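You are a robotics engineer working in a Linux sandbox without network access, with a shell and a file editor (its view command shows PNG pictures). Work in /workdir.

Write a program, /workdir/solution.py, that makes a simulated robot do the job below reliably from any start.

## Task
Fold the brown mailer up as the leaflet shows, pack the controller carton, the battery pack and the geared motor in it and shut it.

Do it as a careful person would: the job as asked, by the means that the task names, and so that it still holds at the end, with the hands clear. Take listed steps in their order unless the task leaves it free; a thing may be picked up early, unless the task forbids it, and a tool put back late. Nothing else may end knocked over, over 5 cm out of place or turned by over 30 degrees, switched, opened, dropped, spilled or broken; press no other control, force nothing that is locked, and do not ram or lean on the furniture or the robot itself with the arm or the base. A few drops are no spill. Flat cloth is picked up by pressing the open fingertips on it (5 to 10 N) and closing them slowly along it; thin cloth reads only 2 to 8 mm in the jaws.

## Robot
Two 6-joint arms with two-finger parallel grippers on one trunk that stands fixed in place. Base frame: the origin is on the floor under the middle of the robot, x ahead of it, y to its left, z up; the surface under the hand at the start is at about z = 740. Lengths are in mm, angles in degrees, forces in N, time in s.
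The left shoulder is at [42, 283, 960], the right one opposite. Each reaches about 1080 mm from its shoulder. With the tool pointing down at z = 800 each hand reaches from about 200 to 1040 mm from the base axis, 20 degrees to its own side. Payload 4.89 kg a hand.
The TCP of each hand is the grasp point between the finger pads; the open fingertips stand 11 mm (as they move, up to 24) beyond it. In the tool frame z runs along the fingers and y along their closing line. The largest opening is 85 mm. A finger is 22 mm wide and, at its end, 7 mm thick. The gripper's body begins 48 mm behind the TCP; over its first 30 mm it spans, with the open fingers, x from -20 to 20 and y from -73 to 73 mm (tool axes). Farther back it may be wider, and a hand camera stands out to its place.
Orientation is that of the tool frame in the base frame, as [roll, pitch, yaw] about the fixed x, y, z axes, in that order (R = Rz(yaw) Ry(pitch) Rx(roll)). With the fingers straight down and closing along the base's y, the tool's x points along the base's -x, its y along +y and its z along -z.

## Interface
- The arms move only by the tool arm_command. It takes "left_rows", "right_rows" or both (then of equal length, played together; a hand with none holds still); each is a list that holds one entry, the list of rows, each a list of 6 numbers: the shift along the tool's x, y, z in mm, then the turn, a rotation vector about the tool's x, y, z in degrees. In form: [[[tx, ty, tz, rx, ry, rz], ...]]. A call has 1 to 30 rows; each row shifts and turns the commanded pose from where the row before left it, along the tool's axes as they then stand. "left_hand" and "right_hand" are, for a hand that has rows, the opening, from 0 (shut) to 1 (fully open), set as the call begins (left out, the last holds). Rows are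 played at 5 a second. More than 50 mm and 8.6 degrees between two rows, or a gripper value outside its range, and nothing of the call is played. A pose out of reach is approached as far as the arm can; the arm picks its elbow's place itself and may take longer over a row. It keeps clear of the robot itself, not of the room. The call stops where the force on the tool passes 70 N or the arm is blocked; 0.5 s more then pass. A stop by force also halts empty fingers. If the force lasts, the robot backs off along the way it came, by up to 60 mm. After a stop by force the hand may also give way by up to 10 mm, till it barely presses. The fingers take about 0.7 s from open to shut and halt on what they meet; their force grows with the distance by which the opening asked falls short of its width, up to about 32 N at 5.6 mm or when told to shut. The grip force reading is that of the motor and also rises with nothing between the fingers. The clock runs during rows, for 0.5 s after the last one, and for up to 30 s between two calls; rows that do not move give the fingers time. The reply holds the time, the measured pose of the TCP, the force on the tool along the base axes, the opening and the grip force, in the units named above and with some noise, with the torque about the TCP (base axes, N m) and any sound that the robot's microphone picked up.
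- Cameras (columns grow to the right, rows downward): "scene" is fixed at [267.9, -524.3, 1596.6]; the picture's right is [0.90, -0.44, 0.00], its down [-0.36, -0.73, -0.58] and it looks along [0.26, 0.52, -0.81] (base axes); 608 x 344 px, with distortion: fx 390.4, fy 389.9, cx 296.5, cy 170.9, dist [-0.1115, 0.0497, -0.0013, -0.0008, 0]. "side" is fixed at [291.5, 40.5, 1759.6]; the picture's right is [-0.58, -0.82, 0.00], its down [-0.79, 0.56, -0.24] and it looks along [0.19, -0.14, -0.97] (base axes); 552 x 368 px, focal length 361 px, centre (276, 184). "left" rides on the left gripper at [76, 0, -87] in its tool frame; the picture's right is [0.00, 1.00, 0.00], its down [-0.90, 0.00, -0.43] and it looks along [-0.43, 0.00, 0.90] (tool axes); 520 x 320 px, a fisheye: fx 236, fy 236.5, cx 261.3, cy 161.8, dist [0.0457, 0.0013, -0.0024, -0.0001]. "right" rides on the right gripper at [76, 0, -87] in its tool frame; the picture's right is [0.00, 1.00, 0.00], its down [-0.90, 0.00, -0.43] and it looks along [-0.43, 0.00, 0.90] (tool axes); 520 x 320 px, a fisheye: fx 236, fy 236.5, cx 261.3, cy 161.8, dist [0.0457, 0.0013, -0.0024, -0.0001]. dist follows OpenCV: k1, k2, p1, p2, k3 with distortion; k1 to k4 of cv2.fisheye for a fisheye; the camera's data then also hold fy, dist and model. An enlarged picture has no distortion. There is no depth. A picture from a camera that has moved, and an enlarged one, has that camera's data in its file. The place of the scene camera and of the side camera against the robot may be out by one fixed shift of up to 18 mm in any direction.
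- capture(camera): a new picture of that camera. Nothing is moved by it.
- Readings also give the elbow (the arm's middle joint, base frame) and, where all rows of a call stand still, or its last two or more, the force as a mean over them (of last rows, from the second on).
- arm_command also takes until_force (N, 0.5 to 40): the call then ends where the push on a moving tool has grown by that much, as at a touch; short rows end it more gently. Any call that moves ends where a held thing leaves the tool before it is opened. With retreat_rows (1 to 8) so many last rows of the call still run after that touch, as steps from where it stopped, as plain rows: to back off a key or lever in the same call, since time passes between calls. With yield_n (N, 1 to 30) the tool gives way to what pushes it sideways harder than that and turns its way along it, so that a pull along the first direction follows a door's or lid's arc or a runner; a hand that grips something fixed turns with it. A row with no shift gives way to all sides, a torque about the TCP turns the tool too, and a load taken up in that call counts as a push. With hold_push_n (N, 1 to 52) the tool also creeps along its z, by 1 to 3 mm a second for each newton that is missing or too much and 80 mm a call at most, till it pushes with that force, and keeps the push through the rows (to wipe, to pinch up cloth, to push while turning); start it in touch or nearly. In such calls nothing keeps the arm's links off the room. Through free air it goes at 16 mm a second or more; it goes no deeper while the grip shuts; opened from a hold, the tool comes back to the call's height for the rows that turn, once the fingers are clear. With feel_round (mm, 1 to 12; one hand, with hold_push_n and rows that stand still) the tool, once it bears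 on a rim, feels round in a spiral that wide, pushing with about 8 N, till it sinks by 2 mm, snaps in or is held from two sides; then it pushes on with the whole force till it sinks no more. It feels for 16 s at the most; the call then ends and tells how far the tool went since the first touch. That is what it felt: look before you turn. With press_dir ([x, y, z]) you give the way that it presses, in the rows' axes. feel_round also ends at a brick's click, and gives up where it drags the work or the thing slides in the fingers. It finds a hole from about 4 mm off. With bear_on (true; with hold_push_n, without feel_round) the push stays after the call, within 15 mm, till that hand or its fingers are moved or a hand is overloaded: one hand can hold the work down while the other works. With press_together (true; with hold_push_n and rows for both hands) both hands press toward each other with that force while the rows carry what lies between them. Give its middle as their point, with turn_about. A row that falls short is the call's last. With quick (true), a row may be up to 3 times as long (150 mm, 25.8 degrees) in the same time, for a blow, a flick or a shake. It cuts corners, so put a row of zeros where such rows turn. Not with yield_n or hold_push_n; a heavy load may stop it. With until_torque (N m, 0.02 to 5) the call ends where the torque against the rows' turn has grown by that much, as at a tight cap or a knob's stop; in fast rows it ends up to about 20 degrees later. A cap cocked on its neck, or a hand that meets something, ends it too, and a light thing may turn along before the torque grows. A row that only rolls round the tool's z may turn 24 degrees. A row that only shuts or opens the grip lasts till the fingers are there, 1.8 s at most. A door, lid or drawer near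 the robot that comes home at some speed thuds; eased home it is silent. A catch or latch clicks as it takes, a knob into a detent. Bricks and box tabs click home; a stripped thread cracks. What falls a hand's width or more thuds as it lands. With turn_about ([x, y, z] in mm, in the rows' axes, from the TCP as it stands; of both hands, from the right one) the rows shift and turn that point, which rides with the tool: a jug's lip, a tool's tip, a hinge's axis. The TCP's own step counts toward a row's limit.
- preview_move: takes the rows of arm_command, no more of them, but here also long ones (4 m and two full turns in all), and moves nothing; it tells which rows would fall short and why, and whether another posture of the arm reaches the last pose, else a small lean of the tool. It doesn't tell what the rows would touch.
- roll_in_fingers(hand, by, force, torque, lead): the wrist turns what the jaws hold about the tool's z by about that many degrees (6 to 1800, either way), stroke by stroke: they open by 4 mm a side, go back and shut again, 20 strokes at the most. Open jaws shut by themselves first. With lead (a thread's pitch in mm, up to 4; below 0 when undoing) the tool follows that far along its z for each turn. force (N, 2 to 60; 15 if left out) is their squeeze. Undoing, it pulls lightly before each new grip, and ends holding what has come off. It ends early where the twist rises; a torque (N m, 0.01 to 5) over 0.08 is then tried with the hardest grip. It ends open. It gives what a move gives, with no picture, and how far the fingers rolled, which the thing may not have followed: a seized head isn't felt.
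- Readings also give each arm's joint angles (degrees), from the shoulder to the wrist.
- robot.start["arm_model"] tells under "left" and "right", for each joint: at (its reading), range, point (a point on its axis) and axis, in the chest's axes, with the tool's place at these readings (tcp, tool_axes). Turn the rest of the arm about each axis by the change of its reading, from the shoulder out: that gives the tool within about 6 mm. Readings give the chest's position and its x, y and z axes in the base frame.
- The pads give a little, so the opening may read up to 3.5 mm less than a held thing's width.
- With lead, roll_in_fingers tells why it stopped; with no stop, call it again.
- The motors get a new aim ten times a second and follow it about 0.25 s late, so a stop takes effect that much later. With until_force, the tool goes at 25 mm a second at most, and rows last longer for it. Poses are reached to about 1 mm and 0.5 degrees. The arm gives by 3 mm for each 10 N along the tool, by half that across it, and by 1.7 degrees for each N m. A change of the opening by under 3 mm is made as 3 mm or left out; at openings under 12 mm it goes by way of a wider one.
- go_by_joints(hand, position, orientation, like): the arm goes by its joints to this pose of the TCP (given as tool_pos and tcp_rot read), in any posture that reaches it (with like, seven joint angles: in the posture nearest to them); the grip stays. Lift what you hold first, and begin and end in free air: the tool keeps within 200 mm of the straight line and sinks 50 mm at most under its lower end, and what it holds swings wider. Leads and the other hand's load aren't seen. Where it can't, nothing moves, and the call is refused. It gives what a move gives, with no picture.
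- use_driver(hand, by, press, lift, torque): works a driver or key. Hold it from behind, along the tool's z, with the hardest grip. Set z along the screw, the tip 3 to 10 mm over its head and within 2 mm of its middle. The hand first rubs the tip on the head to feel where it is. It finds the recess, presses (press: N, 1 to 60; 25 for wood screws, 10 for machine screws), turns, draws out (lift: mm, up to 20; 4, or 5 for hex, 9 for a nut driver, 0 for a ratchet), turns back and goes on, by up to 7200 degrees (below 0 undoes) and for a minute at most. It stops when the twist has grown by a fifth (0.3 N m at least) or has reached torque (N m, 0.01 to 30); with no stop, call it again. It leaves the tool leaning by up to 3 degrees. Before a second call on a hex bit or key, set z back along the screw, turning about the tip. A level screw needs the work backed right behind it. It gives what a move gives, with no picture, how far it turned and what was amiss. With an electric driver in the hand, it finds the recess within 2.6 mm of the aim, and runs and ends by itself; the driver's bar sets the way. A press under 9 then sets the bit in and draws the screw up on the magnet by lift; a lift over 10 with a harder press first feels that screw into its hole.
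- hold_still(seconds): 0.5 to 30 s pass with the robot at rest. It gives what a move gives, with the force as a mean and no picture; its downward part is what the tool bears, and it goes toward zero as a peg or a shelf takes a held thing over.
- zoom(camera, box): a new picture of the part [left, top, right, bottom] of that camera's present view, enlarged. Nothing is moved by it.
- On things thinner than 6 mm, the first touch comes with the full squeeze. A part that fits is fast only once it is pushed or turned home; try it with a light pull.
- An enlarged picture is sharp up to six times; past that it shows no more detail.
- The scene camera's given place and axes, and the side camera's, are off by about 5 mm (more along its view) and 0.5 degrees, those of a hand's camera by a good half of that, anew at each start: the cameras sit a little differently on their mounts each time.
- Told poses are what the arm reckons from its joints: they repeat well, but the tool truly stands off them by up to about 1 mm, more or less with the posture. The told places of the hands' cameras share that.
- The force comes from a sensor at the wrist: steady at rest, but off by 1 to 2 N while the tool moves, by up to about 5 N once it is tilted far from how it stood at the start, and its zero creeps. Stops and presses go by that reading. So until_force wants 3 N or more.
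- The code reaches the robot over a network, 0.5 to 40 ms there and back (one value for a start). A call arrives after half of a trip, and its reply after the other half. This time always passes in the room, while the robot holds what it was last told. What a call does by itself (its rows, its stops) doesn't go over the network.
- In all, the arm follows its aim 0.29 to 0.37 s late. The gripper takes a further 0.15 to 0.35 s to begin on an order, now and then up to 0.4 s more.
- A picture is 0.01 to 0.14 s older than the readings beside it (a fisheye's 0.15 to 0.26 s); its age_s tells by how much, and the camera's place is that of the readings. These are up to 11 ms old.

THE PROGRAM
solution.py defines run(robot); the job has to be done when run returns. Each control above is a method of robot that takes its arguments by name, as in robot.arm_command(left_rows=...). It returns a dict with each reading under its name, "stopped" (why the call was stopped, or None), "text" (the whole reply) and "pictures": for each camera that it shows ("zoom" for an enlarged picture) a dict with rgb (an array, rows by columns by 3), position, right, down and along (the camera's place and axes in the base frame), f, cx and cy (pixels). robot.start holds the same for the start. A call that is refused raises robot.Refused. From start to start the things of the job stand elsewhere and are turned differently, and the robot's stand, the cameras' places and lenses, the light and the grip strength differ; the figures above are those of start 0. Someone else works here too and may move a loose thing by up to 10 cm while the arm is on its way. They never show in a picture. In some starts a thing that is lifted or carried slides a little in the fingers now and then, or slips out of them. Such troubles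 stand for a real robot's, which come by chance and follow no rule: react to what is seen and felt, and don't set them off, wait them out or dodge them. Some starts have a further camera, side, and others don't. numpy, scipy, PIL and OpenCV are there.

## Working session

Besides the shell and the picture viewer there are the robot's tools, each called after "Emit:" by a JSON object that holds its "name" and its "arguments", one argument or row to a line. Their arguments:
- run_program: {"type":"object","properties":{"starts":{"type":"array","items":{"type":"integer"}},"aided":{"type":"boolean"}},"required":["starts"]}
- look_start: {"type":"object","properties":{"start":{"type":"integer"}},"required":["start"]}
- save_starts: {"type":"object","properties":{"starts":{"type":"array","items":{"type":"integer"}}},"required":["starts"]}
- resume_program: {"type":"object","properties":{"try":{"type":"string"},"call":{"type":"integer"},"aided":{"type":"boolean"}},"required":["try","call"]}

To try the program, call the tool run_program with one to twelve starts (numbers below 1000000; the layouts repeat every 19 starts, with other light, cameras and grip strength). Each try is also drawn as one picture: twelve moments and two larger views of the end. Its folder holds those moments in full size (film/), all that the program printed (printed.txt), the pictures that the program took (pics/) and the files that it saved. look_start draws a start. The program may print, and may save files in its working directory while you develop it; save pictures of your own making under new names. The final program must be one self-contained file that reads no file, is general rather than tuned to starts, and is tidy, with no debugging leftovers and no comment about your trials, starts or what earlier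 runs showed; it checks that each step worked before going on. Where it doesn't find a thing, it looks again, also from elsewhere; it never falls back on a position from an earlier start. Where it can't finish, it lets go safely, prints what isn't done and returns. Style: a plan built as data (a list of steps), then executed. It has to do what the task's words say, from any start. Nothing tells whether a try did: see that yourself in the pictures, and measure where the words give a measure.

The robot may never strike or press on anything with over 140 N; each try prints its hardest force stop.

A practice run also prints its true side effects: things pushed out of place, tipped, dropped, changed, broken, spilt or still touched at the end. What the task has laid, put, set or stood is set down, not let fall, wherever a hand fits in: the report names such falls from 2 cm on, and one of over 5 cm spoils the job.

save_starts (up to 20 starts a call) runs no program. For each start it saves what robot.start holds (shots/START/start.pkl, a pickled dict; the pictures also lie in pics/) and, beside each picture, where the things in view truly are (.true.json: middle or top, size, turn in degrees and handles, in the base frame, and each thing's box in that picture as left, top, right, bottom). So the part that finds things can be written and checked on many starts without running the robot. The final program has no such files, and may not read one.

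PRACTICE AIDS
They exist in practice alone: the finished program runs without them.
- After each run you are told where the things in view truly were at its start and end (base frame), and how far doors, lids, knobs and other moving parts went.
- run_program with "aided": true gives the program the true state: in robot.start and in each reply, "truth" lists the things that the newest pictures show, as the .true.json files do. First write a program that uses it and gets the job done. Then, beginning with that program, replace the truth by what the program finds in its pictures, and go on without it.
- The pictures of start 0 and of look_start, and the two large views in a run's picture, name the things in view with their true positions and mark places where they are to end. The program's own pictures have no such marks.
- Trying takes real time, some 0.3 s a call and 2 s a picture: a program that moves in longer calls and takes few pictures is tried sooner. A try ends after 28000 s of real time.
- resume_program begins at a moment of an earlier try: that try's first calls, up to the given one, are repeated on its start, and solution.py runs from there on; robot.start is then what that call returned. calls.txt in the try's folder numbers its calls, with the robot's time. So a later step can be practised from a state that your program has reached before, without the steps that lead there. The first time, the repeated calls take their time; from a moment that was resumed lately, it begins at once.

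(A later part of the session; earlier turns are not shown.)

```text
truly, at the end (base frame, mm): brown mailer middle [476.0, -79.0, 741.0], turned -91.0 degrees; controller carton middle [480.0, -127.0, 752.0], turned 178.0 degrees; brown mailer inside top [480.0, -79.0, 743.0], turned -91.0 degrees; battery pack middle [481.0, -25.0, 752.0], turned 180.0 degrees; geared motor middle [479.0, -71.0, 752.0], turned -1.0 degrees; brown mailer right wall top middle [475.0, -169.0, 806.0], turned to 93.5 degrees (shut 90.0, open 0.0); brown mailer left wall top middle [478.0, 12.0, 806.0], turned to 91.6 degrees (shut 90.0, open 0.0); brown mailer right lid wing middle [476.0, -161.0, 780.0], turned to 89.1 degrees (shut 90.0, open 0.0); brown mailer left lid wing middle [478.0, 4.0, 780.0], turned to 89.1 degrees (shut 90.0, open 0.0); brown mailer right outer wall middle [475.0, -172.0, 774.0], turned to 89.6 degrees (shut 90.0, open 0.0); brown mailer left outer wall middle [478.0, 15.0, 774.0], turned to 89.6 degrees (shut 90.0, open 0.0); brown mailer right inner wall middle [475.0, -165.0, 774.0], turned to 85.9 degrees (shut 90.0, open 0.0); brown mailer left inner wall middle [478.0, 8.0, 774.0], turned to 87.8 degrees (shut 90.0, open 0.0); brown mailer right front ear middle [442.0, -168.0, 773.0], turned to 89.5 degrees (shut 90.0, open 0.0); brown mailer right back ear middle [507.0, -169.0, 772.0], turned to 89.5 degrees (shut 90.0, open 0.0); brown mailer left front ear middle [445.0, 12.0, 773.0], turned to 89.5 degrees (shut 90.0, open 0.0)
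truly, parts that move: brown mailer right front ear turns from 90 (shut) to 0 (open) degrees: -0 at the start, -7.4 to 149.6 on the way, 89.5 at the end; brown mailer right outer wall turns from 90 (shut) to 0 (open) degrees: -0 at the start, -0.1 to 90.4 on the way, 89.6 at the end; brown mailer front wall turns from 90 (shut) to 0 (open) degrees: 0 at the start, 0 to 138.5 on the way, 89.3 at the end; brown mailer right wall top turns from 90 (shut) to 0 (open) degrees: 0 at the start, 0 to 99.5 on the way, 93.5 at the end; brown mailer right inner wall turns from 90 (shut) to 0 (open) degrees: 0 at the start, 0 to 107.6 on the way, 85.9 at the end; brown mailer left lid wing turns from 90 (shut) to 0 (open) degrees: 0 at the start, -0.2 to 154.2 on the way, 89.1 at the end; brown mailer left back ear turns from 90 (shut) to 0 (open) degrees: 0 at the start, -1.4 to 147.1 on the way, 89.5 at the end; brown mailer right back ear turns from 90 (shut) to 0 (open) degrees: 0 at the start, -1.4 to 149.4 on the way, 89.5 at the end
The mailer is packed and shut.

start 731030: the program ran to its end; ended at 767 s after 435 calls; force stops 0; side effects: none; picture: runs/103_start731030/film.png
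truly, at the start (base frame, mm): brown mailer middle [405.0, 19.0, 741.0], turned -122.0 degrees; controller carton middle [357.0, -307.0, 749.0], turned 88.0 degrees; brown mailer inside top [408.0, 16.0, 743.0], turned -122.0 degrees; battery pack middle [468.0, 294.0, 749.0], turned -126.0 degrees; geared motor middle [611.0, 153.0, 749.0], turned -133.0 degrees; brown mailer left inner wall middle [511.0, 185.0, 741.0], turned to 0.0 degrees (shut 90.0, open 0.0); brown mailer right lid wing middle [501.0, -169.0, 741.0], turned to 0.0 degrees (shut 90.0, open 0.0); brown mailer left wall top middle [492.0, 155.0, 741.0], turned to 0.0 degrees (shut 90.0, open 0.0); brown mailer right back ear middle [419.0, -128.0, 741.0], turned to 0.0 degrees (shut 90.0, open 0.0); brown mailer left front ear middle [391.0, 165.0, 741.0], turned to -0.0 degrees (shut 90.0, open 0.0); brown mailer lid middle [558.0, -79.0, 741.0], turned to -0.0 degrees (shut 90.0, open 0.0); brown mailer tuck flap middle [631.0, -125.0, 741.0], turned to -0.0 degrees (shut 90.0, open 0.0); brown mailer left outer wall middle [473.0, 125.0, 741.0], turned to -0.0 degrees (shut 90.0, open 0.0); brown mailer back wall middle [482.0, -31.0, 741.0], turned to -0.0 degrees (shut 90.0, open 0.0); brown mailer left back ear middle [544.0, 68.0, 741.0], turned to 0.0 degrees (shut 90.0, open 0.0); brown mailer right outer wall middle [337.0, -88.0, 741.0], turned to -0.0 degrees (shut 90.0, open 0.0)
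truly, at the end (base frame, mm): brown mailer middle [445.0, 10.0, 741.0], turned -91.0 degrees; brown mailer inside top [449.0, 10.0, 743.0], turned -91.0 degrees; battery pack middle [449.0, 64.0, 752.0], turned -180.0 degrees; geared motor middle [446.0, 17.0, 752.0], turned 179.0 degrees; brown mailer right wall top middle [443.0, -80.0, 806.0], turned to 93.3 degrees (shut 90.0, open 0.0); brown mailer left wall top middle [447.0, 101.0, 806.0], turned to 92.4 degrees (shut 90.0, open 0.0); brown mailer right lid wing middle [444.0, -72.0, 780.0], turned to 89.1 degrees (shut 90.0, open 0.0); brown mailer left lid wing middle [448.0, 93.0, 780.0], turned to 89.1 degrees (shut 90.0, open 0.0); brown mailer right outer wall middle [443.0, -83.0, 774.0], turned to 89.6 degrees (shut 90.0, open 0.0); brown mailer left outer wall middle [447.0, 104.0, 774.0], turned to 89.6 degrees (shut 90.0, open 0.0); brown mailer right inner wall middle [443.0, -76.0, 774.0], turned to 86.1 degrees (shut 90.0, open 0.0); brown mailer left inner wall middle [447.0, 97.0, 774.0], turned to 87.0 degrees (shut 90.0, open 0.0); brown mailer right back ear middle [475.0, -80.0, 772.0], turned to 89.5 degrees (shut 90.0, open 0.0); brown mailer left front ear middle [414.0, 101.0, 773.0], turned to 89.5 degrees (shut 90.0, open 0.0); brown mailer left back ear middle [479.0, 100.0, 772.0], turned to 89.5 degrees (shut 90.0, open 0.0); brown mailer lid middle [446.0, 10.0, 804.0], turned to 91.2 degrees (shut 90.0, open 0.0)
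truly, parts that move: brown mailer left inner wall turns from 90 (shut) to 0 (open) degrees: 0 at the start, 0 to 110.1 on the way, 87 at the end; brown mailer right lid wing turns from 90 (shut) to 0 (open) degrees: 0 at the start, -0.1 to 152 on the way, 89.1 at the end; brown mailer left wall top turns from 90 (shut) to 0 (open) degrees: 0 at the start, 0 to 98.9 on the way, 92.4 at the end; brown mailer right back ear turns from 90 (shut) to 0 (open) degrees: 0 at the start, -1.2 to 147.7 on the way, 89.5 at the end; brown mailer left front ear turns from 90 (shut) to 0 (open) degrees: -0 at the start, -7.1 to 150.5 on the way, 89.5 at the end; brown mailer lid turns from 90 (shut) to 0 (open) degrees: -0 at the start, -54 to 91.2 on the way, 91.2 at the end; brown mailer tuck flap turns from 90 (shut) to 0 (open) degrees: -0 at the start, -32.9 to 106.7 on the way, 88.4 at the end; brown mailer left outer wall turns from 90 (shut) to 0 (open) degrees: -0 at the start, -0.2 to 90.4 on the way, 89.6 at the end
pack the controller carton: the controller carton is not in the jaws
The mailer is packed and shut.

start 731031: the program ran to its end; ended at 665 s after 396 calls; force stops 0; side effects: none; picture: runs/103_start731031/film.png
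truly, at the start (base frame, mm): brown mailer middle [403.0, -55.0, 741.0], turned -74.0 degrees; controller carton middle [661.0, -280.0, 749.0], turned 69.0 degrees; brown mailer inside top [407.0, -54.0, 743.0], turned -74.0 degrees; battery pack middle [556.0, 349.0, 749.0], turned -87.0 degrees; geared motor middle [498.0, 256.0, 749.0], turned -46.0 degrees; brown mailer right lid wing middle [608.0, -106.0, 741.0], turned to 0.0 degrees (shut 90.0, open 0.0); brown mailer right back ear middle [522.0, -141.0, 741.0], turned to 0.0 degrees (shut 90.0, open 0.0); brown mailer right inner wall middle [458.0, -244.0, 741.0], turned to 0.0 degrees (shut 90.0, open 0.0); brown mailer right wall top middle [449.0, -210.0, 741.0], turned to 0.0 degrees (shut 90.0, open 0.0); brown mailer right outer wall middle [438.0, -176.0, 741.0], turned to -0.0 degrees (shut 90.0, open 0.0); brown mailer lid middle [577.0, -4.0, 741.0], turned to -0.0 degrees (shut 90.0, open 0.0); brown mailer back wall middle [491.0, -29.0, 741.0], turned to -0.0 degrees (shut 90.0, open 0.0); leaflet middle [842.0, -5.0, 873.0], turned -90.0 degrees; brown mailer tuck flap middle [660.0, 20.0, 741.0], turned to -0.0 degrees (shut 90.0, open 0.0); brown mailer right front ear middle [349.0, -192.0, 741.0], turned to -0.0 degrees (shut 90.0, open 0.0); brown mailer left lid wing middle [548.0, 98.0, 741.0], turned to 0.0 degrees (shut 90.0, open 0.0)
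truly, at the end (base frame, mm): brown mailer middle [449.0, -47.0, 741.0], turned -90.0 degrees; controller carton middle [451.0, -94.0, 752.0], turned -1.0 degrees; brown mailer inside top [453.0, -47.0, 743.0], turned -90.0 degrees; battery pack middle [458.0, 7.0, 752.0], turned 2.0 degrees; geared motor middle [454.0, -39.0, 752.0], turned 0.0 degrees; brown mailer right wall top middle [449.0, -138.0, 806.0], turned to 93.8 degrees (shut 90.0, open 0.0); brown mailer left wall top middle [448.0, 43.0, 806.0], turned to 91.6 degrees (shut 90.0, open 0.0); brown mailer right lid wing middle [450.0, -129.0, 780.0], turned to 89.9 degrees (shut 90.0, open 0.0); brown mailer left lid wing middle [449.0, 35.0, 780.0], turned to 89.1 degrees (shut 90.0, open 0.0); brown mailer right outer wall middle [449.0, -141.0, 774.0], turned to 89.6 degrees (shut 90.0, open 0.0); brown mailer left outer wall middle [448.0, 46.0, 774.0], turned to 89.6 degrees (shut 90.0, open 0.0); brown mailer right inner wall middle [449.0, -134.0, 774.0], turned to 85.5 degrees (shut 90.0, open 0.0); brown mailer left inner wall middle [448.0, 39.0, 774.0], turned to 87.7 degrees (shut 90.0, open 0.0); brown mailer right front ear middle [416.0, -138.0, 773.0], turned to 89.5 degrees (shut 90.0, open 0.0); brown mailer right back ear middle [481.0, -137.0, 772.0], turned to 89.5 degrees (shut 90.0, open 0.0); brown mailer left front ear middle [415.0, 43.0, 773.0], turned to 89.5 degrees (shut 90.0, open 0.0)
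truly, parts that move: brown mailer right lid wing turns from 90 (shut) to 0 (open) degrees: 0 at the start, -0.5 to 155.6 on the way, 89.9 at the end; brown mailer right back ear turns from 90 (shut) to 0 (open) degrees: 0 at the start, -1.6 to 149.7 on the way, 89.5 at the end; brown mailer right inner wall turns from 90 (shut) to 0 (open) degrees: 0 at the start, 0 to 108.3 on the way, 85.5 at the end; brown mailer right wall top turns from 90 (shut) to 0 (open) degrees: 0 at the start, 0 to 99.5 on the way, 93.8 at the end; brown mailer right outer wall turns from 90 (shut) to 0 (open) degrees: -0 at the start, -0.2 to 90.4 on the way, 89.6 at the end; brown mailer lid turns from 90 (shut) to 0 (open) degrees: -0 at the start, -51.3 to 91.2 on the way, 91.2 at the end; brown mailer back wall turns from 90 (shut) to 0 (open) degrees: -0 at the start, -0.1 to 135.5 on the way, 91.1 at the end; brown mailer tuck flap turns from 90 (shut) to 0 (open) degrees: -0 at the start, -32.2 to 117.6 on the way, 88.4 at the end
The mailer is packed and shut.

start 731032: the program ran to its end; ended at 666 s after 395 calls; force stops 0; side effects: none; picture: runs/103_start731032/film.png
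truly, at the start (base frame, mm): brown mailer middle [402.0, -89.0, 741.0], turned -103.0 degrees; controller carton middle [449.0, -416.0, 749.0], turned 145.0 degrees; brown mailer inside top [406.0, -90.0, 743.0], turned -103.0 degrees; battery pack middle [577.0, 175.0, 749.0], turned 39.0 degrees; geared motor middle [388.0, 215.0, 749.0], turned 41.0 degrees; brown mailer left inner wall middle [446.0, 104.0, 741.0], turned to 0.0 degrees (shut 90.0, open 0.0); brown mailer left wall top middle [438.0, 69.0, 741.0], turned to 0.0 degrees (shut 90.0, open 0.0); brown mailer left back ear middle [516.0, 5.0, 741.0], turned to 0.0 degrees (shut 90.0, open 0.0); brown mailer left outer wall middle [430.0, 34.0, 741.0], turned to -0.0 degrees (shut 90.0, open 0.0); brown mailer left lid wing middle [603.0, -26.0, 741.0], turned to 0.0 degrees (shut 90.0, open 0.0); brown mailer right lid wing middle [556.0, -233.0, 741.0], turned to 0.0 degrees (shut 90.0, open 0.0); brown mailer left front ear middle [340.0, 45.0, 741.0], turned to -0.0 degrees (shut 90.0, open 0.0); brown mailer right back ear middle [464.0, -222.0, 741.0], turned to 0.0 degrees (shut 90.0, open 0.0); brown mailer lid middle [579.0, -129.0, 741.0], turned to -0.0 degrees (shut 90.0, open 0.0); brown mailer tuck flap middle [663.0, -148.0, 741.0], turned to -0.0 degrees (shut 90.0, open 0.0); brown mailer right wall top middle [366.0, -246.0, 741.0], turned to 0.0 degrees (shut 90.0, open 0.0)
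truly, at the end (base frame, mm): brown mailer middle [450.0, -72.0, 741.0], turned -88.0 degrees; controller carton middle [454.0, -119.0, 752.0], turned -179.0 degrees; brown mailer inside top [454.0, -71.0, 743.0], turned -88.0 degrees; battery pack middle [456.0, -17.0, 752.0], turned 3.0 degrees; geared motor middle [455.0, -63.0, 752.0], turned 2.0 degrees; brown mailer right wall top middle [452.0, -162.0, 806.0], turned to 93.6 degrees (shut 90.0, open 0.0); brown mailer left wall top middle [447.0, 19.0, 806.0], turned to 91.8 degrees (shut 90.0, open 0.0); brown mailer right lid wing middle [453.0, -154.0, 780.0], turned to 89.1 degrees (shut 90.0, open 0.0); brown mailer left lid wing middle [448.0, 11.0, 780.0], turned to 89.1 degrees (shut 90.0, open 0.0); brown mailer right outer wall middle [452.0, -165.0, 774.0], turned to 89.6 degrees (shut 90.0, open 0.0); brown mailer left outer wall middle [447.0, 22.0, 774.0], turned to 89.6 degrees (shut 90.0, open 0.0); brown mailer right inner wall middle [452.0, -158.0, 774.0], turned to 85.8 degrees (shut 90.0, open 0.0); brown mailer left inner wall middle [447.0, 15.0, 774.0], turned to 87.6 degrees (shut 90.0, open 0.0); brown mailer right front ear middle [419.0, -163.0, 773.0], turned to 89.5 degrees (shut 90.0, open 0.0); brown mailer left back ear middle [479.0, 19.0, 772.0], turned to 89.5 degrees (shut 90.0, open 0.0); brown mailer left front ear middle [414.0, 17.0, 773.0], turned to 89.5 degrees (shut 90.0, open 0.0)
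truly, parts that move: brown mailer left inner wall turns from 90 (shut) to 0 (open) degrees: 0 at the start, 0 to 108.8 on the way, 87.6 at the end; brown mailer left wall top turns from 90 (shut) to 0 (open) degrees: 0 at the start, 0 to 98.2 on the way, 91.8 at the end; brown mailer left back ear turns from 90 (shut) to 0 (open) degrees: 0 at the start, -3.2 to 150 on the way, 89.5 at the end; brown mailer left outer wall turns from 90 (shut) to 0 (open) degrees: -0 at the start, -0.2 to 90.4 on the way, 89.6 at the end; brown mailer left lid wing turns from 90 (shut) to 0 (open) degrees: 0 at the start, 0 to 152.8 on the way, 89.1 at the end; brown mailer right lid wing turns from 90 (shut) to 0 (open) degrees: 0 at the start, 0 to 152.6 on the way, 89.1 at the end; brown mailer left front ear turns from 90 (shut) to 0 (open) degrees: -0 at the start, -4.5 to 148.6 on the way, 89.5 at the end; brown mailer right back ear turns from 90 (shut) to 0 (open) degrees: 0 at the start, -1.1 to 147.4 on the way, 89.5 at the end
The mailer is packed and shut.

start 731033: the program ran to its end; ended at 662 s after 391 calls; force stops 0; side effects: none; picture: runs/103_start731033/film.png
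truly, at the start (base frame, mm): brown mailer middle [682.0, 34.0, 741.0], turned -74.0 degrees; controller carton middle [602.0, -367.0, 749.0], turned 120.0 degrees; brown mailer inside top [686.0, 35.0, 743.0], turned -74.0 degrees; battery pack middle [763.0, 278.0, 749.0], turned 5.0 degrees; geared motor middle [669.0, 390.0, 749.0], turned -176.0 degrees; brown mailer left inner wall middle [629.0, 224.0, 741.0], turned to 0.0 degrees (shut 90.0, open 0.0); brown mailer left wall top middle [639.0, 190.0, 741.0], turned to 0.0 degrees (shut 90.0, open 0.0); brown mailer left outer wall middle [648.0, 155.0, 741.0], turned to -0.0 degrees (shut 90.0, open 0.0); brown mailer left back ear middle [738.0, 170.0, 741.0], turned to 0.0 degrees (shut 90.0, open 0.0); brown mailer right front ear middle [626.0, -102.0, 741.0], turned to -0.0 degrees (shut 90.0, open 0.0); brown mailer left front ear middle [564.0, 122.0, 741.0], turned to -0.0 degrees (shut 90.0, open 0.0); brown mailer left lid wing middle [829.0, 185.0, 741.0], turned to 0.0 degrees (shut 90.0, open 0.0); brown mailer right inner wall middle [735.0, -156.0, 741.0], turned to 0.0 degrees (shut 90.0, open 0.0); brown mailer right wall top middle [725.0, -122.0, 741.0], turned to 0.0 degrees (shut 90.0, open 0.0); brown mailer right outer wall middle [716.0, -88.0, 741.0], turned to -0.0 degrees (shut 90.0, open 0.0); brown mailer front wall middle [594.0, 9.0, 741.0], turned to 0.0 degrees (shut 90.0, open 0.0)
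truly, at the end (base frame, mm): brown mailer middle [609.0, 17.0, 741.0], turned -89.0 degrees; controller carton middle [612.0, -31.0, 752.0], turned -179.0 degrees; brown mailer inside top [613.0, 17.0, 743.0], turned -89.0 degrees; battery pack middle [613.0, 72.0, 752.0], turned 2.0 degrees; geared motor middle [612.0, 26.0, 752.0], turned -179.0 degrees; brown mailer left wall top middle [607.0, 107.0, 806.0], turned to 92.1 degrees (shut 90.0, open 0.0); brown mailer right wall top middle [611.0, -73.0, 806.0], turned to 93.3 degrees (shut 90.0, open 0.0); brown mailer left lid wing middle [608.0, 100.0, 780.0], turned to 89.1 degrees (shut 90.0, open 0.0); brown mailer right lid wing middle [611.0, -65.0, 780.0], turned to 90.5 degrees (shut 90.0, open 0.0); brown mailer right outer wall middle [611.0, -76.0, 774.0], turned to 89.6 degrees (shut 90.0, open 0.0); brown mailer left outer wall middle [607.0, 111.0, 774.0], turned to 89.6 degrees (shut 90.0, open 0.0); brown mailer left inner wall middle [607.0, 103.0, 774.0], turned to 87.3 degrees (shut 90.0, open 0.0); brown mailer right inner wall middle [611.0, -69.0, 774.0], turned to 86.0 degrees (shut 90.0, open 0.0); brown mailer right front ear middle [578.0, -74.0, 773.0], turned to 89.5 degrees (shut 90.0, open 0.0); brown mailer left back ear middle [639.0, 108.0, 772.0], turned to 89.5 degrees (shut 90.0, open 0.0); brown mailer left front ear middle [574.0, 107.0, 773.0], turned to 89.5 degrees (shut 90.0, open 0.0)
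truly, parts that move: brown mailer left inner wall turns from 90 (shut) to 0 (open) degrees: 0 at the start, 0 to 109.3 on the way, 87.3 at the end; brown mailer left wall top turns from 90 (shut) to 0 (open) degrees: 0 at the start, 0 to 94.8 on the way, 92.1 at the end; brown mailer left outer wall turns from 90 (shut) to 0 (open) degrees: -0 at the start, -0 to 90.4 on the way, 89.6 at the end; brown mailer left back ear turns from 90 (shut) to 0 (open) degrees: 0 at the start, -1 to 146.7 on the way, 89.5 at the end; brown mailer right front ear turns from 90 (shut) to 0 (open) degrees: -0 at the start, -4.9 to 148.5 on the way, 89.5 at the end; brown mailer left front ear turns from 90 (shut) to 0 (open) degrees: -0 at the start, -4.9 to 151 on the way, 89.5 at the end; brown mailer left lid wing turns from 90 (shut) to 0 (open) degrees: 0 at the start, 0 to 148.6 on the way, 89.1 at the end; brown mailer right inner wall turns from 90 (shut) to 0 (open) degrees: 0 at the start, 0 to 107.8 on the way, 86 at the end
The mailer is packed and shut.

start 731034: the program ran to its end; ended at 659 s after 400 calls; force stops 0; side effects: none; picture: runs/103_start731034/film.png
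truly, at the start (base frame, mm): brown mailer middle [445.0, -110.0, 741.0], turned -115.0 degrees; controller carton middle [371.0, -379.0, 749.0], turned 160.0 degrees; brown mailer inside top [448.0, -112.0, 743.0], turned -115.0 degrees; battery pack middle [547.0, 248.0, 749.0], turned -10.0 degrees; geared motor middle [329.0, 126.0, 749.0], turned 154.0 degrees; brown mailer left inner wall middle [526.0, 69.0, 741.0], turned to 0.0 degrees (shut 90.0, open 0.0); brown mailer right lid wing middle [566.0, -282.0, 741.0], turned to 0.0 degrees (shut 90.0, open 0.0); brown mailer left wall top middle [512.0, 37.0, 741.0], turned to 0.0 degrees (shut 90.0, open 0.0); brown mailer tuck flap middle [688.0, -221.0, 741.0], turned to -0.0 degrees (shut 90.0, open 0.0); brown mailer left outer wall middle [497.0, 5.0, 741.0], turned to -0.0 degrees (shut 90.0, open 0.0); brown mailer lid middle [610.0, -185.0, 741.0], turned to -0.0 degrees (shut 90.0, open 0.0); brown mailer left back ear middle [575.0, -42.0, 741.0], turned to 0.0 degrees (shut 90.0, open 0.0); brown mailer right back ear middle [478.0, -253.0, 741.0], turned to 0.0 degrees (shut 90.0, open 0.0); brown mailer left front ear middle [411.0, 33.0, 741.0], turned to -0.0 degrees (shut 90.0, open 0.0); brown mailer left lid wing middle [654.0, -89.0, 741.0], turned to 0.0 degrees (shut 90.0, open 0.0); brown mailer back wall middle [528.0, -148.0, 741.0], turned to -0.0 degrees (shut 90.0, open 0.0)
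truly, at the end (base frame, mm): brown mailer middle [458.0, -78.0, 741.0], turned -93.0 degrees; controller carton middle [462.0, -125.0, 752.0], turned 176.0 degrees; brown mailer inside top [462.0, -78.0, 743.0], turned -93.0 degrees; battery pack middle [471.0, -24.0, 752.0], turned -2.0 degrees; geared motor middle [463.0, -69.0, 752.0], turned 177.0 degrees; brown mailer right wall top middle [453.0, -168.0, 806.0], turned to 93.2 degrees (shut 90.0, open 0.0); brown mailer left wall top middle [462.0, 12.0, 806.0], turned to 91.8 degrees (shut 90.0, open 0.0); brown mailer right lid wing middle [455.0, -160.0, 780.0], turned to 89.5 degrees (shut 90.0, open 0.0); brown mailer left lid wing middle [463.0, 4.0, 780.0], turned to 89.1 degrees (shut 90.0, open 0.0); brown mailer right outer wall middle [453.0, -171.0, 774.0], turned to 89.6 degrees (shut 90.0, open 0.0); brown mailer left outer wall middle [462.0, 16.0, 774.0], turned to 89.6 degrees (shut 90.0, open 0.0); brown mailer right inner wall middle [454.0, -164.0, 774.0], turned to 86.2 degrees (shut 90.0, open 0.0); brown mailer left inner wall middle [462.0, 8.0, 774.0], turned to 87.6 degrees (shut 90.0, open 0.0); brown mailer right back ear middle [485.0, -169.0, 772.0], turned to 89.5 degrees (shut 90.0, open 0.0); brown mailer left front ear middle [429.0, 14.0, 773.0], turned to 89.5 degrees (shut 90.0, open 0.0); brown mailer right front ear middle [420.0, -166.0, 773.0], turned to 89.5 degrees (shut 90.0, open 0.0)
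truly, parts that move: brown mailer left inner wall turns from 90 (shut) to 0 (open) degrees: 0 at the start, 0 to 109.4 on the way, 87.6 at the end; brown mailer right lid wing turns from 90 (shut) to 0 (open) degrees: 0 at the start, -0.9 to 155 on the way, 89.5 at the end; brown mailer left wall top turns from 90 (shut) to 0 (open) degrees: 0 at the start, 0 to 98.6 on the way, 91.8 at the end; brown mailer tuck flap turns from 90 (shut) to 0 (open) degrees: -0 at the start, -33.2 to 112 on the way, 88.3 at the end; brown mailer left outer wall turns from 90 (shut) to 0 (open) degrees: -0 at the start, -0.1 to 90.4 on the way, 89.6 at the end; brown mailer lid turns from 90 (shut) to 0 (open) degrees: -0 at the start, -54.6 to 91.3 on the way, 91.3 at the end; brown mailer left back ear turns from 90 (shut) to 0 (open) degrees: 0 at the start, -0.1 to 146.5 on the way, 89.5 at the end; brown mailer right back ear turns from 90 (shut) to 0 (open) degrees: 0 at the start, 0 to 147.9 on the way, 89.5 at the end
The mailer is packed and shut.

start 731035: the program ran to its end; ended at 739 s after 437 calls; force stops 2, the hardest at 70 N; side effects: none; picture: runs/103_start731035/film.png
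truly, at the start (base frame, mm): brown mailer middle [399.0, 136.0, 741.0], turned -105.0 degrees; controller carton middle [377.0, -255.0, 749.0], turned 48.0 degrees; brown mailer inside top [403.0, 135.0, 743.0], turned -105.0 degrees; battery pack middle [646.0, 402.0, 749.0], turned 61.0 degrees; geared motor middle [354.0, 442.0, 749.0], turned 58.0 degrees; brown mailer right lid wing middle [549.0, -13.0, 741.0], turned to 0.0 degrees (shut 90.0, open 0.0); brown mailer right back ear middle [457.0, 1.0, 741.0], turned to 0.0 degrees (shut 90.0, open 0.0); brown mailer lid middle [575.0, 90.0, 741.0], turned to -0.0 degrees (shut 90.0, open 0.0); brown mailer tuck flap middle [658.0, 69.0, 741.0], turned to -0.0 degrees (shut 90.0, open 0.0); brown mailer back wall middle [488.0, 113.0, 741.0], turned to -0.0 degrees (shut 90.0, open 0.0); brown mailer right outer wall middle [367.0, 14.0, 741.0], turned to -0.0 degrees (shut 90.0, open 0.0); leaflet middle [833.0, 66.0, 873.0], turned -87.0 degrees; brown mailer right wall top middle [358.0, -21.0, 741.0], turned to 0.0 degrees (shut 90.0, open 0.0); brown mailer left inner wall middle [449.0, 327.0, 741.0], turned to 0.0 degrees (shut 90.0, open 0.0); brown mailer left lid wing middle [602.0, 193.0, 741.0], turned to 0.0 degrees (shut 90.0, open 0.0); brown mailer right inner wall middle [350.0, -55.0, 741.0], turned to 0.0 degrees (shut 90.0, open 0.0)
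truly, at the end (base frame, mm): brown mailer middle [452.0, 75.0, 741.0], turned -90.0 degrees; controller carton middle [455.0, 28.0, 752.0], turned -1.0 degrees; brown mailer inside top [456.0, 75.0, 743.0], turned -90.0 degrees; battery pack middle [457.0, 130.0, 752.0], turned 1.0 degrees; geared motor middle [456.0, 84.0, 752.0], turned 0.0 degrees; brown mailer right wall top middle [452.0, -15.0, 806.0], turned to 92.8 degrees (shut 90.0, open 0.0); brown mailer left wall top middle [452.0, 166.0, 806.0], turned to 92.2 degrees (shut 90.0, open 0.0); brown mailer right lid wing middle [453.0, -7.0, 780.0], turned to 89.1 degrees (shut 90.0, open 0.0); brown mailer left lid wing middle [453.0, 158.0, 780.0], turned to 89.1 degrees (shut 90.0, open 0.0); brown mailer right outer wall middle [452.0, -18.0, 774.0], turned to 89.6 degrees (shut 90.0, open 0.0); brown mailer right inner wall middle [452.0, -11.0, 774.0], turned to 86.6 degrees (shut 90.0, open 0.0); brown mailer left outer wall middle [452.0, 169.0, 774.0], turned to 89.6 degrees (shut 90.0, open 0.0); brown mailer left inner wall middle [452.0, 162.0, 774.0], turned to 87.2 degrees (shut 90.0, open 0.0); brown mailer right front ear middle [419.0, -15.0, 773.0], turned to 89.5 degrees (shut 90.0, open 0.0); brown mailer right back ear middle [484.0, -15.0, 772.0], turned to 89.5 degrees (shut 90.0, open 0.0); brown mailer left front ear middle [419.0, 166.0, 773.0], turned to 89.5 degrees (shut 90.0, open 0.0)
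truly, parts that move: brown mailer right lid wing turns from 90 (shut) to 0 (open) degrees: 0 at the start, -0.3 to 154.1 on the way, 89.1 at the end; brown mailer right back ear turns from 90 (shut) to 0 (open) degrees: 0 at the start, -1.2 to 148.6 on the way, 89.5 at the end; brown mailer lid turns from 90 (shut) to 0 (open) degrees: -0 at the start, -55.5 to 91.3 on the way, 91.3 at the end; brown mailer tuck flap turns from 90 (shut) to 0 (open) degrees: -0 at the start, -32 to 114.2 on the way, 88.3 at the end; brown mailer back wall turns from 90 (shut) to 0 (open) degrees: -0 at the start, -0.2 to 136.5 on the way, 91 at the end; brown mailer right outer wall turns from 90 (shut) to 0 (open) degrees: -0 at the start, -0 to 90.4 on the way, 89.6 at the end; brown mailer right wall top turns from 90 (shut) to 0 (open) degrees: 0 at the start, 0 to 99.5 on the way, 92.8 at the end; brown mailer left inner wall turns from 90 (shut) to 0 (open) degrees: 0 at the start, 0 to 109.3 on the way, 87.2 at the end
fold the front wall up: stopped in row 3 (left hand): the force on the tool passed its limit at 70 N (the readings are from after the stop); the commanded pose is now the measured one
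fold the front wall up: the front wall stands at -0 degrees
fold the front wall up: stopped in row 3 (left hand): the force on the tool passed its limit at 70 N (the readings are from after the stop); the commanded pose is now the measured one
fold the front wall up: the front wall stands at 4 degrees
The mailer is packed and shut.
```

```bash
cd /workdir; cmp solution.py dev/solution_v4.py && echo same; wc -l solution.py src/*.py; ls runs | tail -14; ls runs/103_start731035 runs/103_start731035/film; head -40 runs/103_start731035/calls.txt | cut -c1-220; cat runs/103_start731035/printed.txt | head -40
```

```text
same
  1399 solution.py
   229 src/a_core.py
   256 src/b_eyes.py
   655 src/c_steps.py
   259 src/d_job.py
  2798 total
101_start731020
102_start731020
103_start731024
103_start731025
103_start731026
103_start731027
103_start731028
103_start731029
103_start731030
103_start731031
103_start731032
103_start731033
103_start731034
103_start731035
runs/103_start731035:
calls.txt
film
film.png
pics
printed.txt
solution.py

runs/103_start731035/film:
00_0s.png
01_35s.png
02_59s.png
03_95s.png
04_135s.png
05_169s.png
06_240s.png
07_301s.png
08_419s.png
09_577s.png
10_643s.png
11_739s.png
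1 3.3 s arm_command
2 4.3 s hold_still
3 4.3 s capture
4 4.3 s capture
5 6.8 s arm_command
6 7.8 s hold_still
7 7.8 s capture
8 7.9 s capture
9 11.3 s arm_command
10 12.4 s hold_still
11 12.4 s capture
12 12.4 s capture
13 14.0 s arm_command
14 16.2 s arm_command
15 17.5 s arm_command
16 19.5 s arm_command
17 22.3 s arm_command
18 23.7 s arm_command
19 25.0 s arm_command
20 26.0 s arm_command
21 27.2 s arm_command
22 28.0 s arm_command
23 29.3 s arm_command
24 32.7 s arm_command
25 33.6 s arm_command
26 34.8 s arm_command
27 38.5 s arm_command
28 41.5 s arm_command
29 43.8 s arm_command
30 44.8 s hold_still
31 44.8 s capture
32 44.8 s capture
33 47.6 s arm_command
34 48.8 s arm_command
35 50.5 s arm_command
36 53.1 s arm_command
37 54.6 s arm_command
38 55.8 s arm_command
39 56.9 s arm_command
40 58.1 s arm_command
fold the front wall up: stopped in row 3 (left hand): the force on the tool passed its limit at 70 N (the readings are from after the stop); the commanded pose is now the measured one
fold the front wall up: the front wall stands at -0 degrees
fold the front wall up: stopped in row 3 (left hand): the force on the tool passed its limit at 70 N (the readings are from after the stop); the commanded pose is now the measured one
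fold the front wall up: the front wall stands at 4 degrees
The mailer is packed and shut.
```

```bash
cd /workdir; cat src/a_core.py
```

```text
"""Fold the brown mailer, pack the carton, the battery pack and the motor into it, and shut it.

Poses are written in the mailer's frame: the origin is on the table under the middle of its floor,
X points to the lid and Z up. Each hand sees that frame with +Y on its own side, so that every
move is written once for both hands. Lengths are in mm, angles in degrees, forces in N.
"""
import math
import re
from collections import namedtuple
from contextlib import suppress

import cv2
import numpy as np
from scipy.spatial.transform import Rotation

TABLE = 740.0
X, Y, Z = np.eye(3)
TIP = 24.2                                  # shut fingertips beyond the TCP
MID = (0, 0, TIP)
CARD = 2.8


class Trouble(Exception):
    """A step did not go as planned."""


def expect(condition, complaint):
    if not condition:
        raise Trouble(complaint)


# ---------------------------------------------------------------- geometry

def cs(angle):
    return math.cos(math.radians(angle)), math.sin(math.radians(angle))


def rot(axis, angle):
    return cv2.Rodrigues(np.asarray(axis, float) * math.radians(angle))[0]


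def pose(p, R=np.eye(3)):
    T = np.eye(4)
    T[:3, :3], T[:3, 3] = R, p
    return T


def inv(T):
    return pose(-T[:3, :3].T @ T[:3, 3], T[:3, :3].T)


def apply(T, points):
    return np.asarray(points, float) @ T[:3, :3].T + T[:3, 3]


def hinge(p, axis, angle):
    R = rot(axis, angle)
    return pose(p - R @ p, R)


def on_table(x, y, yaw):
    return pose([x, y, TABLE], rot(Z, yaw))


def flat(T):
    """The x, y and yaw of a frame that lies on the table."""
    return np.array([T[0, 3], T[1, 3], math.degrees(math.atan2(T[1, 0], T[0, 0]))])


def raised(T, dz):
    return pose([0, 0, dz]) @ T


def row_between(A, B):
    D = inv(A) @ B
    return np.r_[D[:3, 3], Rotation.from_matrix(D[:3, :3]).as_rotvec(degrees=True)]


def heading(T):
    return math.degrees(math.atan2(-T[1, 0], -T[0, 0]))


def subdivide(A, targets, mm, degrees=8):
    """Poses from A through the targets, no two of them more than one row apart."""
    path, targets = [], list(targets)
    while targets:
        if abs(heading(targets[0]) - heading(A)) > 150:
            # The wrist can't turn through its back.
            targets.insert(0, pose((A + targets[0])[:3, 3] / 2, tool((heading(A) + heading(targets[0])) / 2)))
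        B = targets.pop(0)
        d = row_between(A, B)
        n = max(1, math.ceil(max(np.linalg.norm(d[:3]) / mm, np.linalg.norm(d[3:]) / degrees)))
        path += [A @ pose(d[:3] * k / n, rot(d[3:], k / n)) for k in range(1, n + 1)]
        A = B
    return path


def tool(yaw=0, lean_x=0, lean_y=0):
    """A tool that points down, turned by yaw, with its wrist leaning toward +X and +Y."""
    return rot(X, -lean_y) @ rot(Y, lean_x) @ rot(Z, yaw) @ np.diag([-1.0, 1, -1])


def tip_length(width):
    return math.sqrt(57.5 ** 2 - (width / 2 - 5.7) ** 2) - 33


def finger(which, width):
    """The inner tip edge of the finger on the tool's +y (1) or -y (-1) side, or their middle (0)."""
    return 0, which * width / 2, tip_length(width)


def tip(p, R, point=MID):
    """The TCP pose that brings a point of the tool to p."""
    return pose(p - R @ point, R)


# ---------------------------------------------------------------- the arms

class Hand:
    """One hand, moved by poses in its own view of the mailer's frame."""

    def __init__(self, rig, name, side):
        self.rig, self.name, self.side = rig, name, side
        self.mirror = np.diag([1.0, side, 1, 1])
        self.aim = self.measured()

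    def reading(self, key):
        return self.rig.reply[f"{self.name}_{key}"]

    def measured(self):
        turn = Rotation.from_euler("xyz", self.reading("tcp_rot"), degrees=True)
        return pose(self.reading("tool_pos"), turn.as_matrix())

    def world(self, T):
        return self.rig.frame @ self.mirror @ T @ self.mirror

    def local(self, T):
        return self.mirror @ inv(self.rig.frame) @ T @ self.mirror

    def beside(self, frame, T):
        """A pose that is written for another frame on the table, in the mailer's frame."""
        return self.local(frame) @ T

    @property
    def other(self):
        return self.rig.hands["left" if self.side < 0 else "right"]

    @property
    def pose(self):
        return self.local(self.measured())

    @property
    def force(self):
        return (self.rig.frame @ self.mirror)[:3, :3].T @ self.reading("force")

    @property
    def width(self):
        return self.reading("gripper_width")

    def distance(self, T):
        """How far a pose in the base frame is from the arm's upright first axis."""
        return math.hypot(T[0, 3] - 60, T[1, 3] - self.side * 420)

    def go(self, *targets, grip=None, **options):
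        self.rig.move({self: targets}, {self: grip}, **options)

    def grip(self, width, rows=4):
        self.go(*[self.local(self.aim)] * rows, grip=width)

    def relax(self):
        """Stop pressing, without leaving the spot."""
        self.go(self.pose, mm=10)


class Rig:
    """Plays paths on the two arms and keeps track of the poses that they were told."""

    def __init__(self, robot):
        self.robot, self.reply = robot, robot.start
        self.frame = on_table(0, 0, 0)
        self.hands = {name: Hand(self, name, side) for name, side in (("left", 1), ("right", -1))}
        self.clicks = 0

    def wait(self, seconds):
        self.reply = self.robot.hold_still(seconds=seconds)

    def move(self, targets, grips, mm=40, carrying=False, **options):
        paths = {hand: subdivide(hand.aim, [hand.world(T) for T in poses], mm) for hand, poses in targets.items()}
        interruptions = 0
        while any(paths.values()):
            count = min(30, max(map(len, paths.values())))
            self.play({hand: (path + [(path or [hand.aim])[-1]] * count)[:count] for hand, path in paths.items()},
                      grips, options)
            why = self.reply["stopped"] or ("out of reach" in self.reply["text"] and "a pose is out of reach")
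            if why:
                touched = "as much as was asked" in why
                last = {hand: hand.aim for hand in self.hands.values()}
                for hand in self.hands.values() if self.reply["stopped"] and not touched else paths:
                    hand.aim = hand.measured()
                if touched:
                    return
                interruptions += 1
                expect("left the tool" in why and not carrying and interruptions < 6, why)
                # Card that only slid off a finger: go on from the row that was cut short.
                count = int(re.search(r"row (\d+)", why).group(1)) - 1
                paths = {hand: subdivide(hand.aim, paths.get(hand, [])[count:] or [last[hand]], mm) for hand in last}
            else:
                paths = {hand: path[count:] for hand, path in paths.items()}
        self.settle(targets)

    def play(self, paths, grips, options):
        order = dict(options)
        for hand, path in paths.items():
            order[f"{hand.name}_rows"] = [[row_between(A, B).tolist() for A, B in zip([hand.aim] + path, path)]]
            if grips.get(hand) is not None:
                order[f"{hand.name}_hand"] = min(1.0, float(grips[hand]) / 85)
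        self.reply = self.robot.arm_command(**order)
        self.clicks += self.reply["text"].count("click")
        for hand, path in paths.items():
            hand.aim = path[-1]

    def settle(self, hands):
        """An unloaded hand that stays off its aim was given a new aim by the robot: adopt it."""
        def astray(hand):
            return np.linalg.norm(hand.force) < 4.5 and np.linalg.norm((hand.measured() - hand.aim)[:3, 3]) > 4
        if any(map(astray, hands)):
            self.wait(0.5)
            for hand in filter(astray, hands):
                hand.aim = hand.measured()
```

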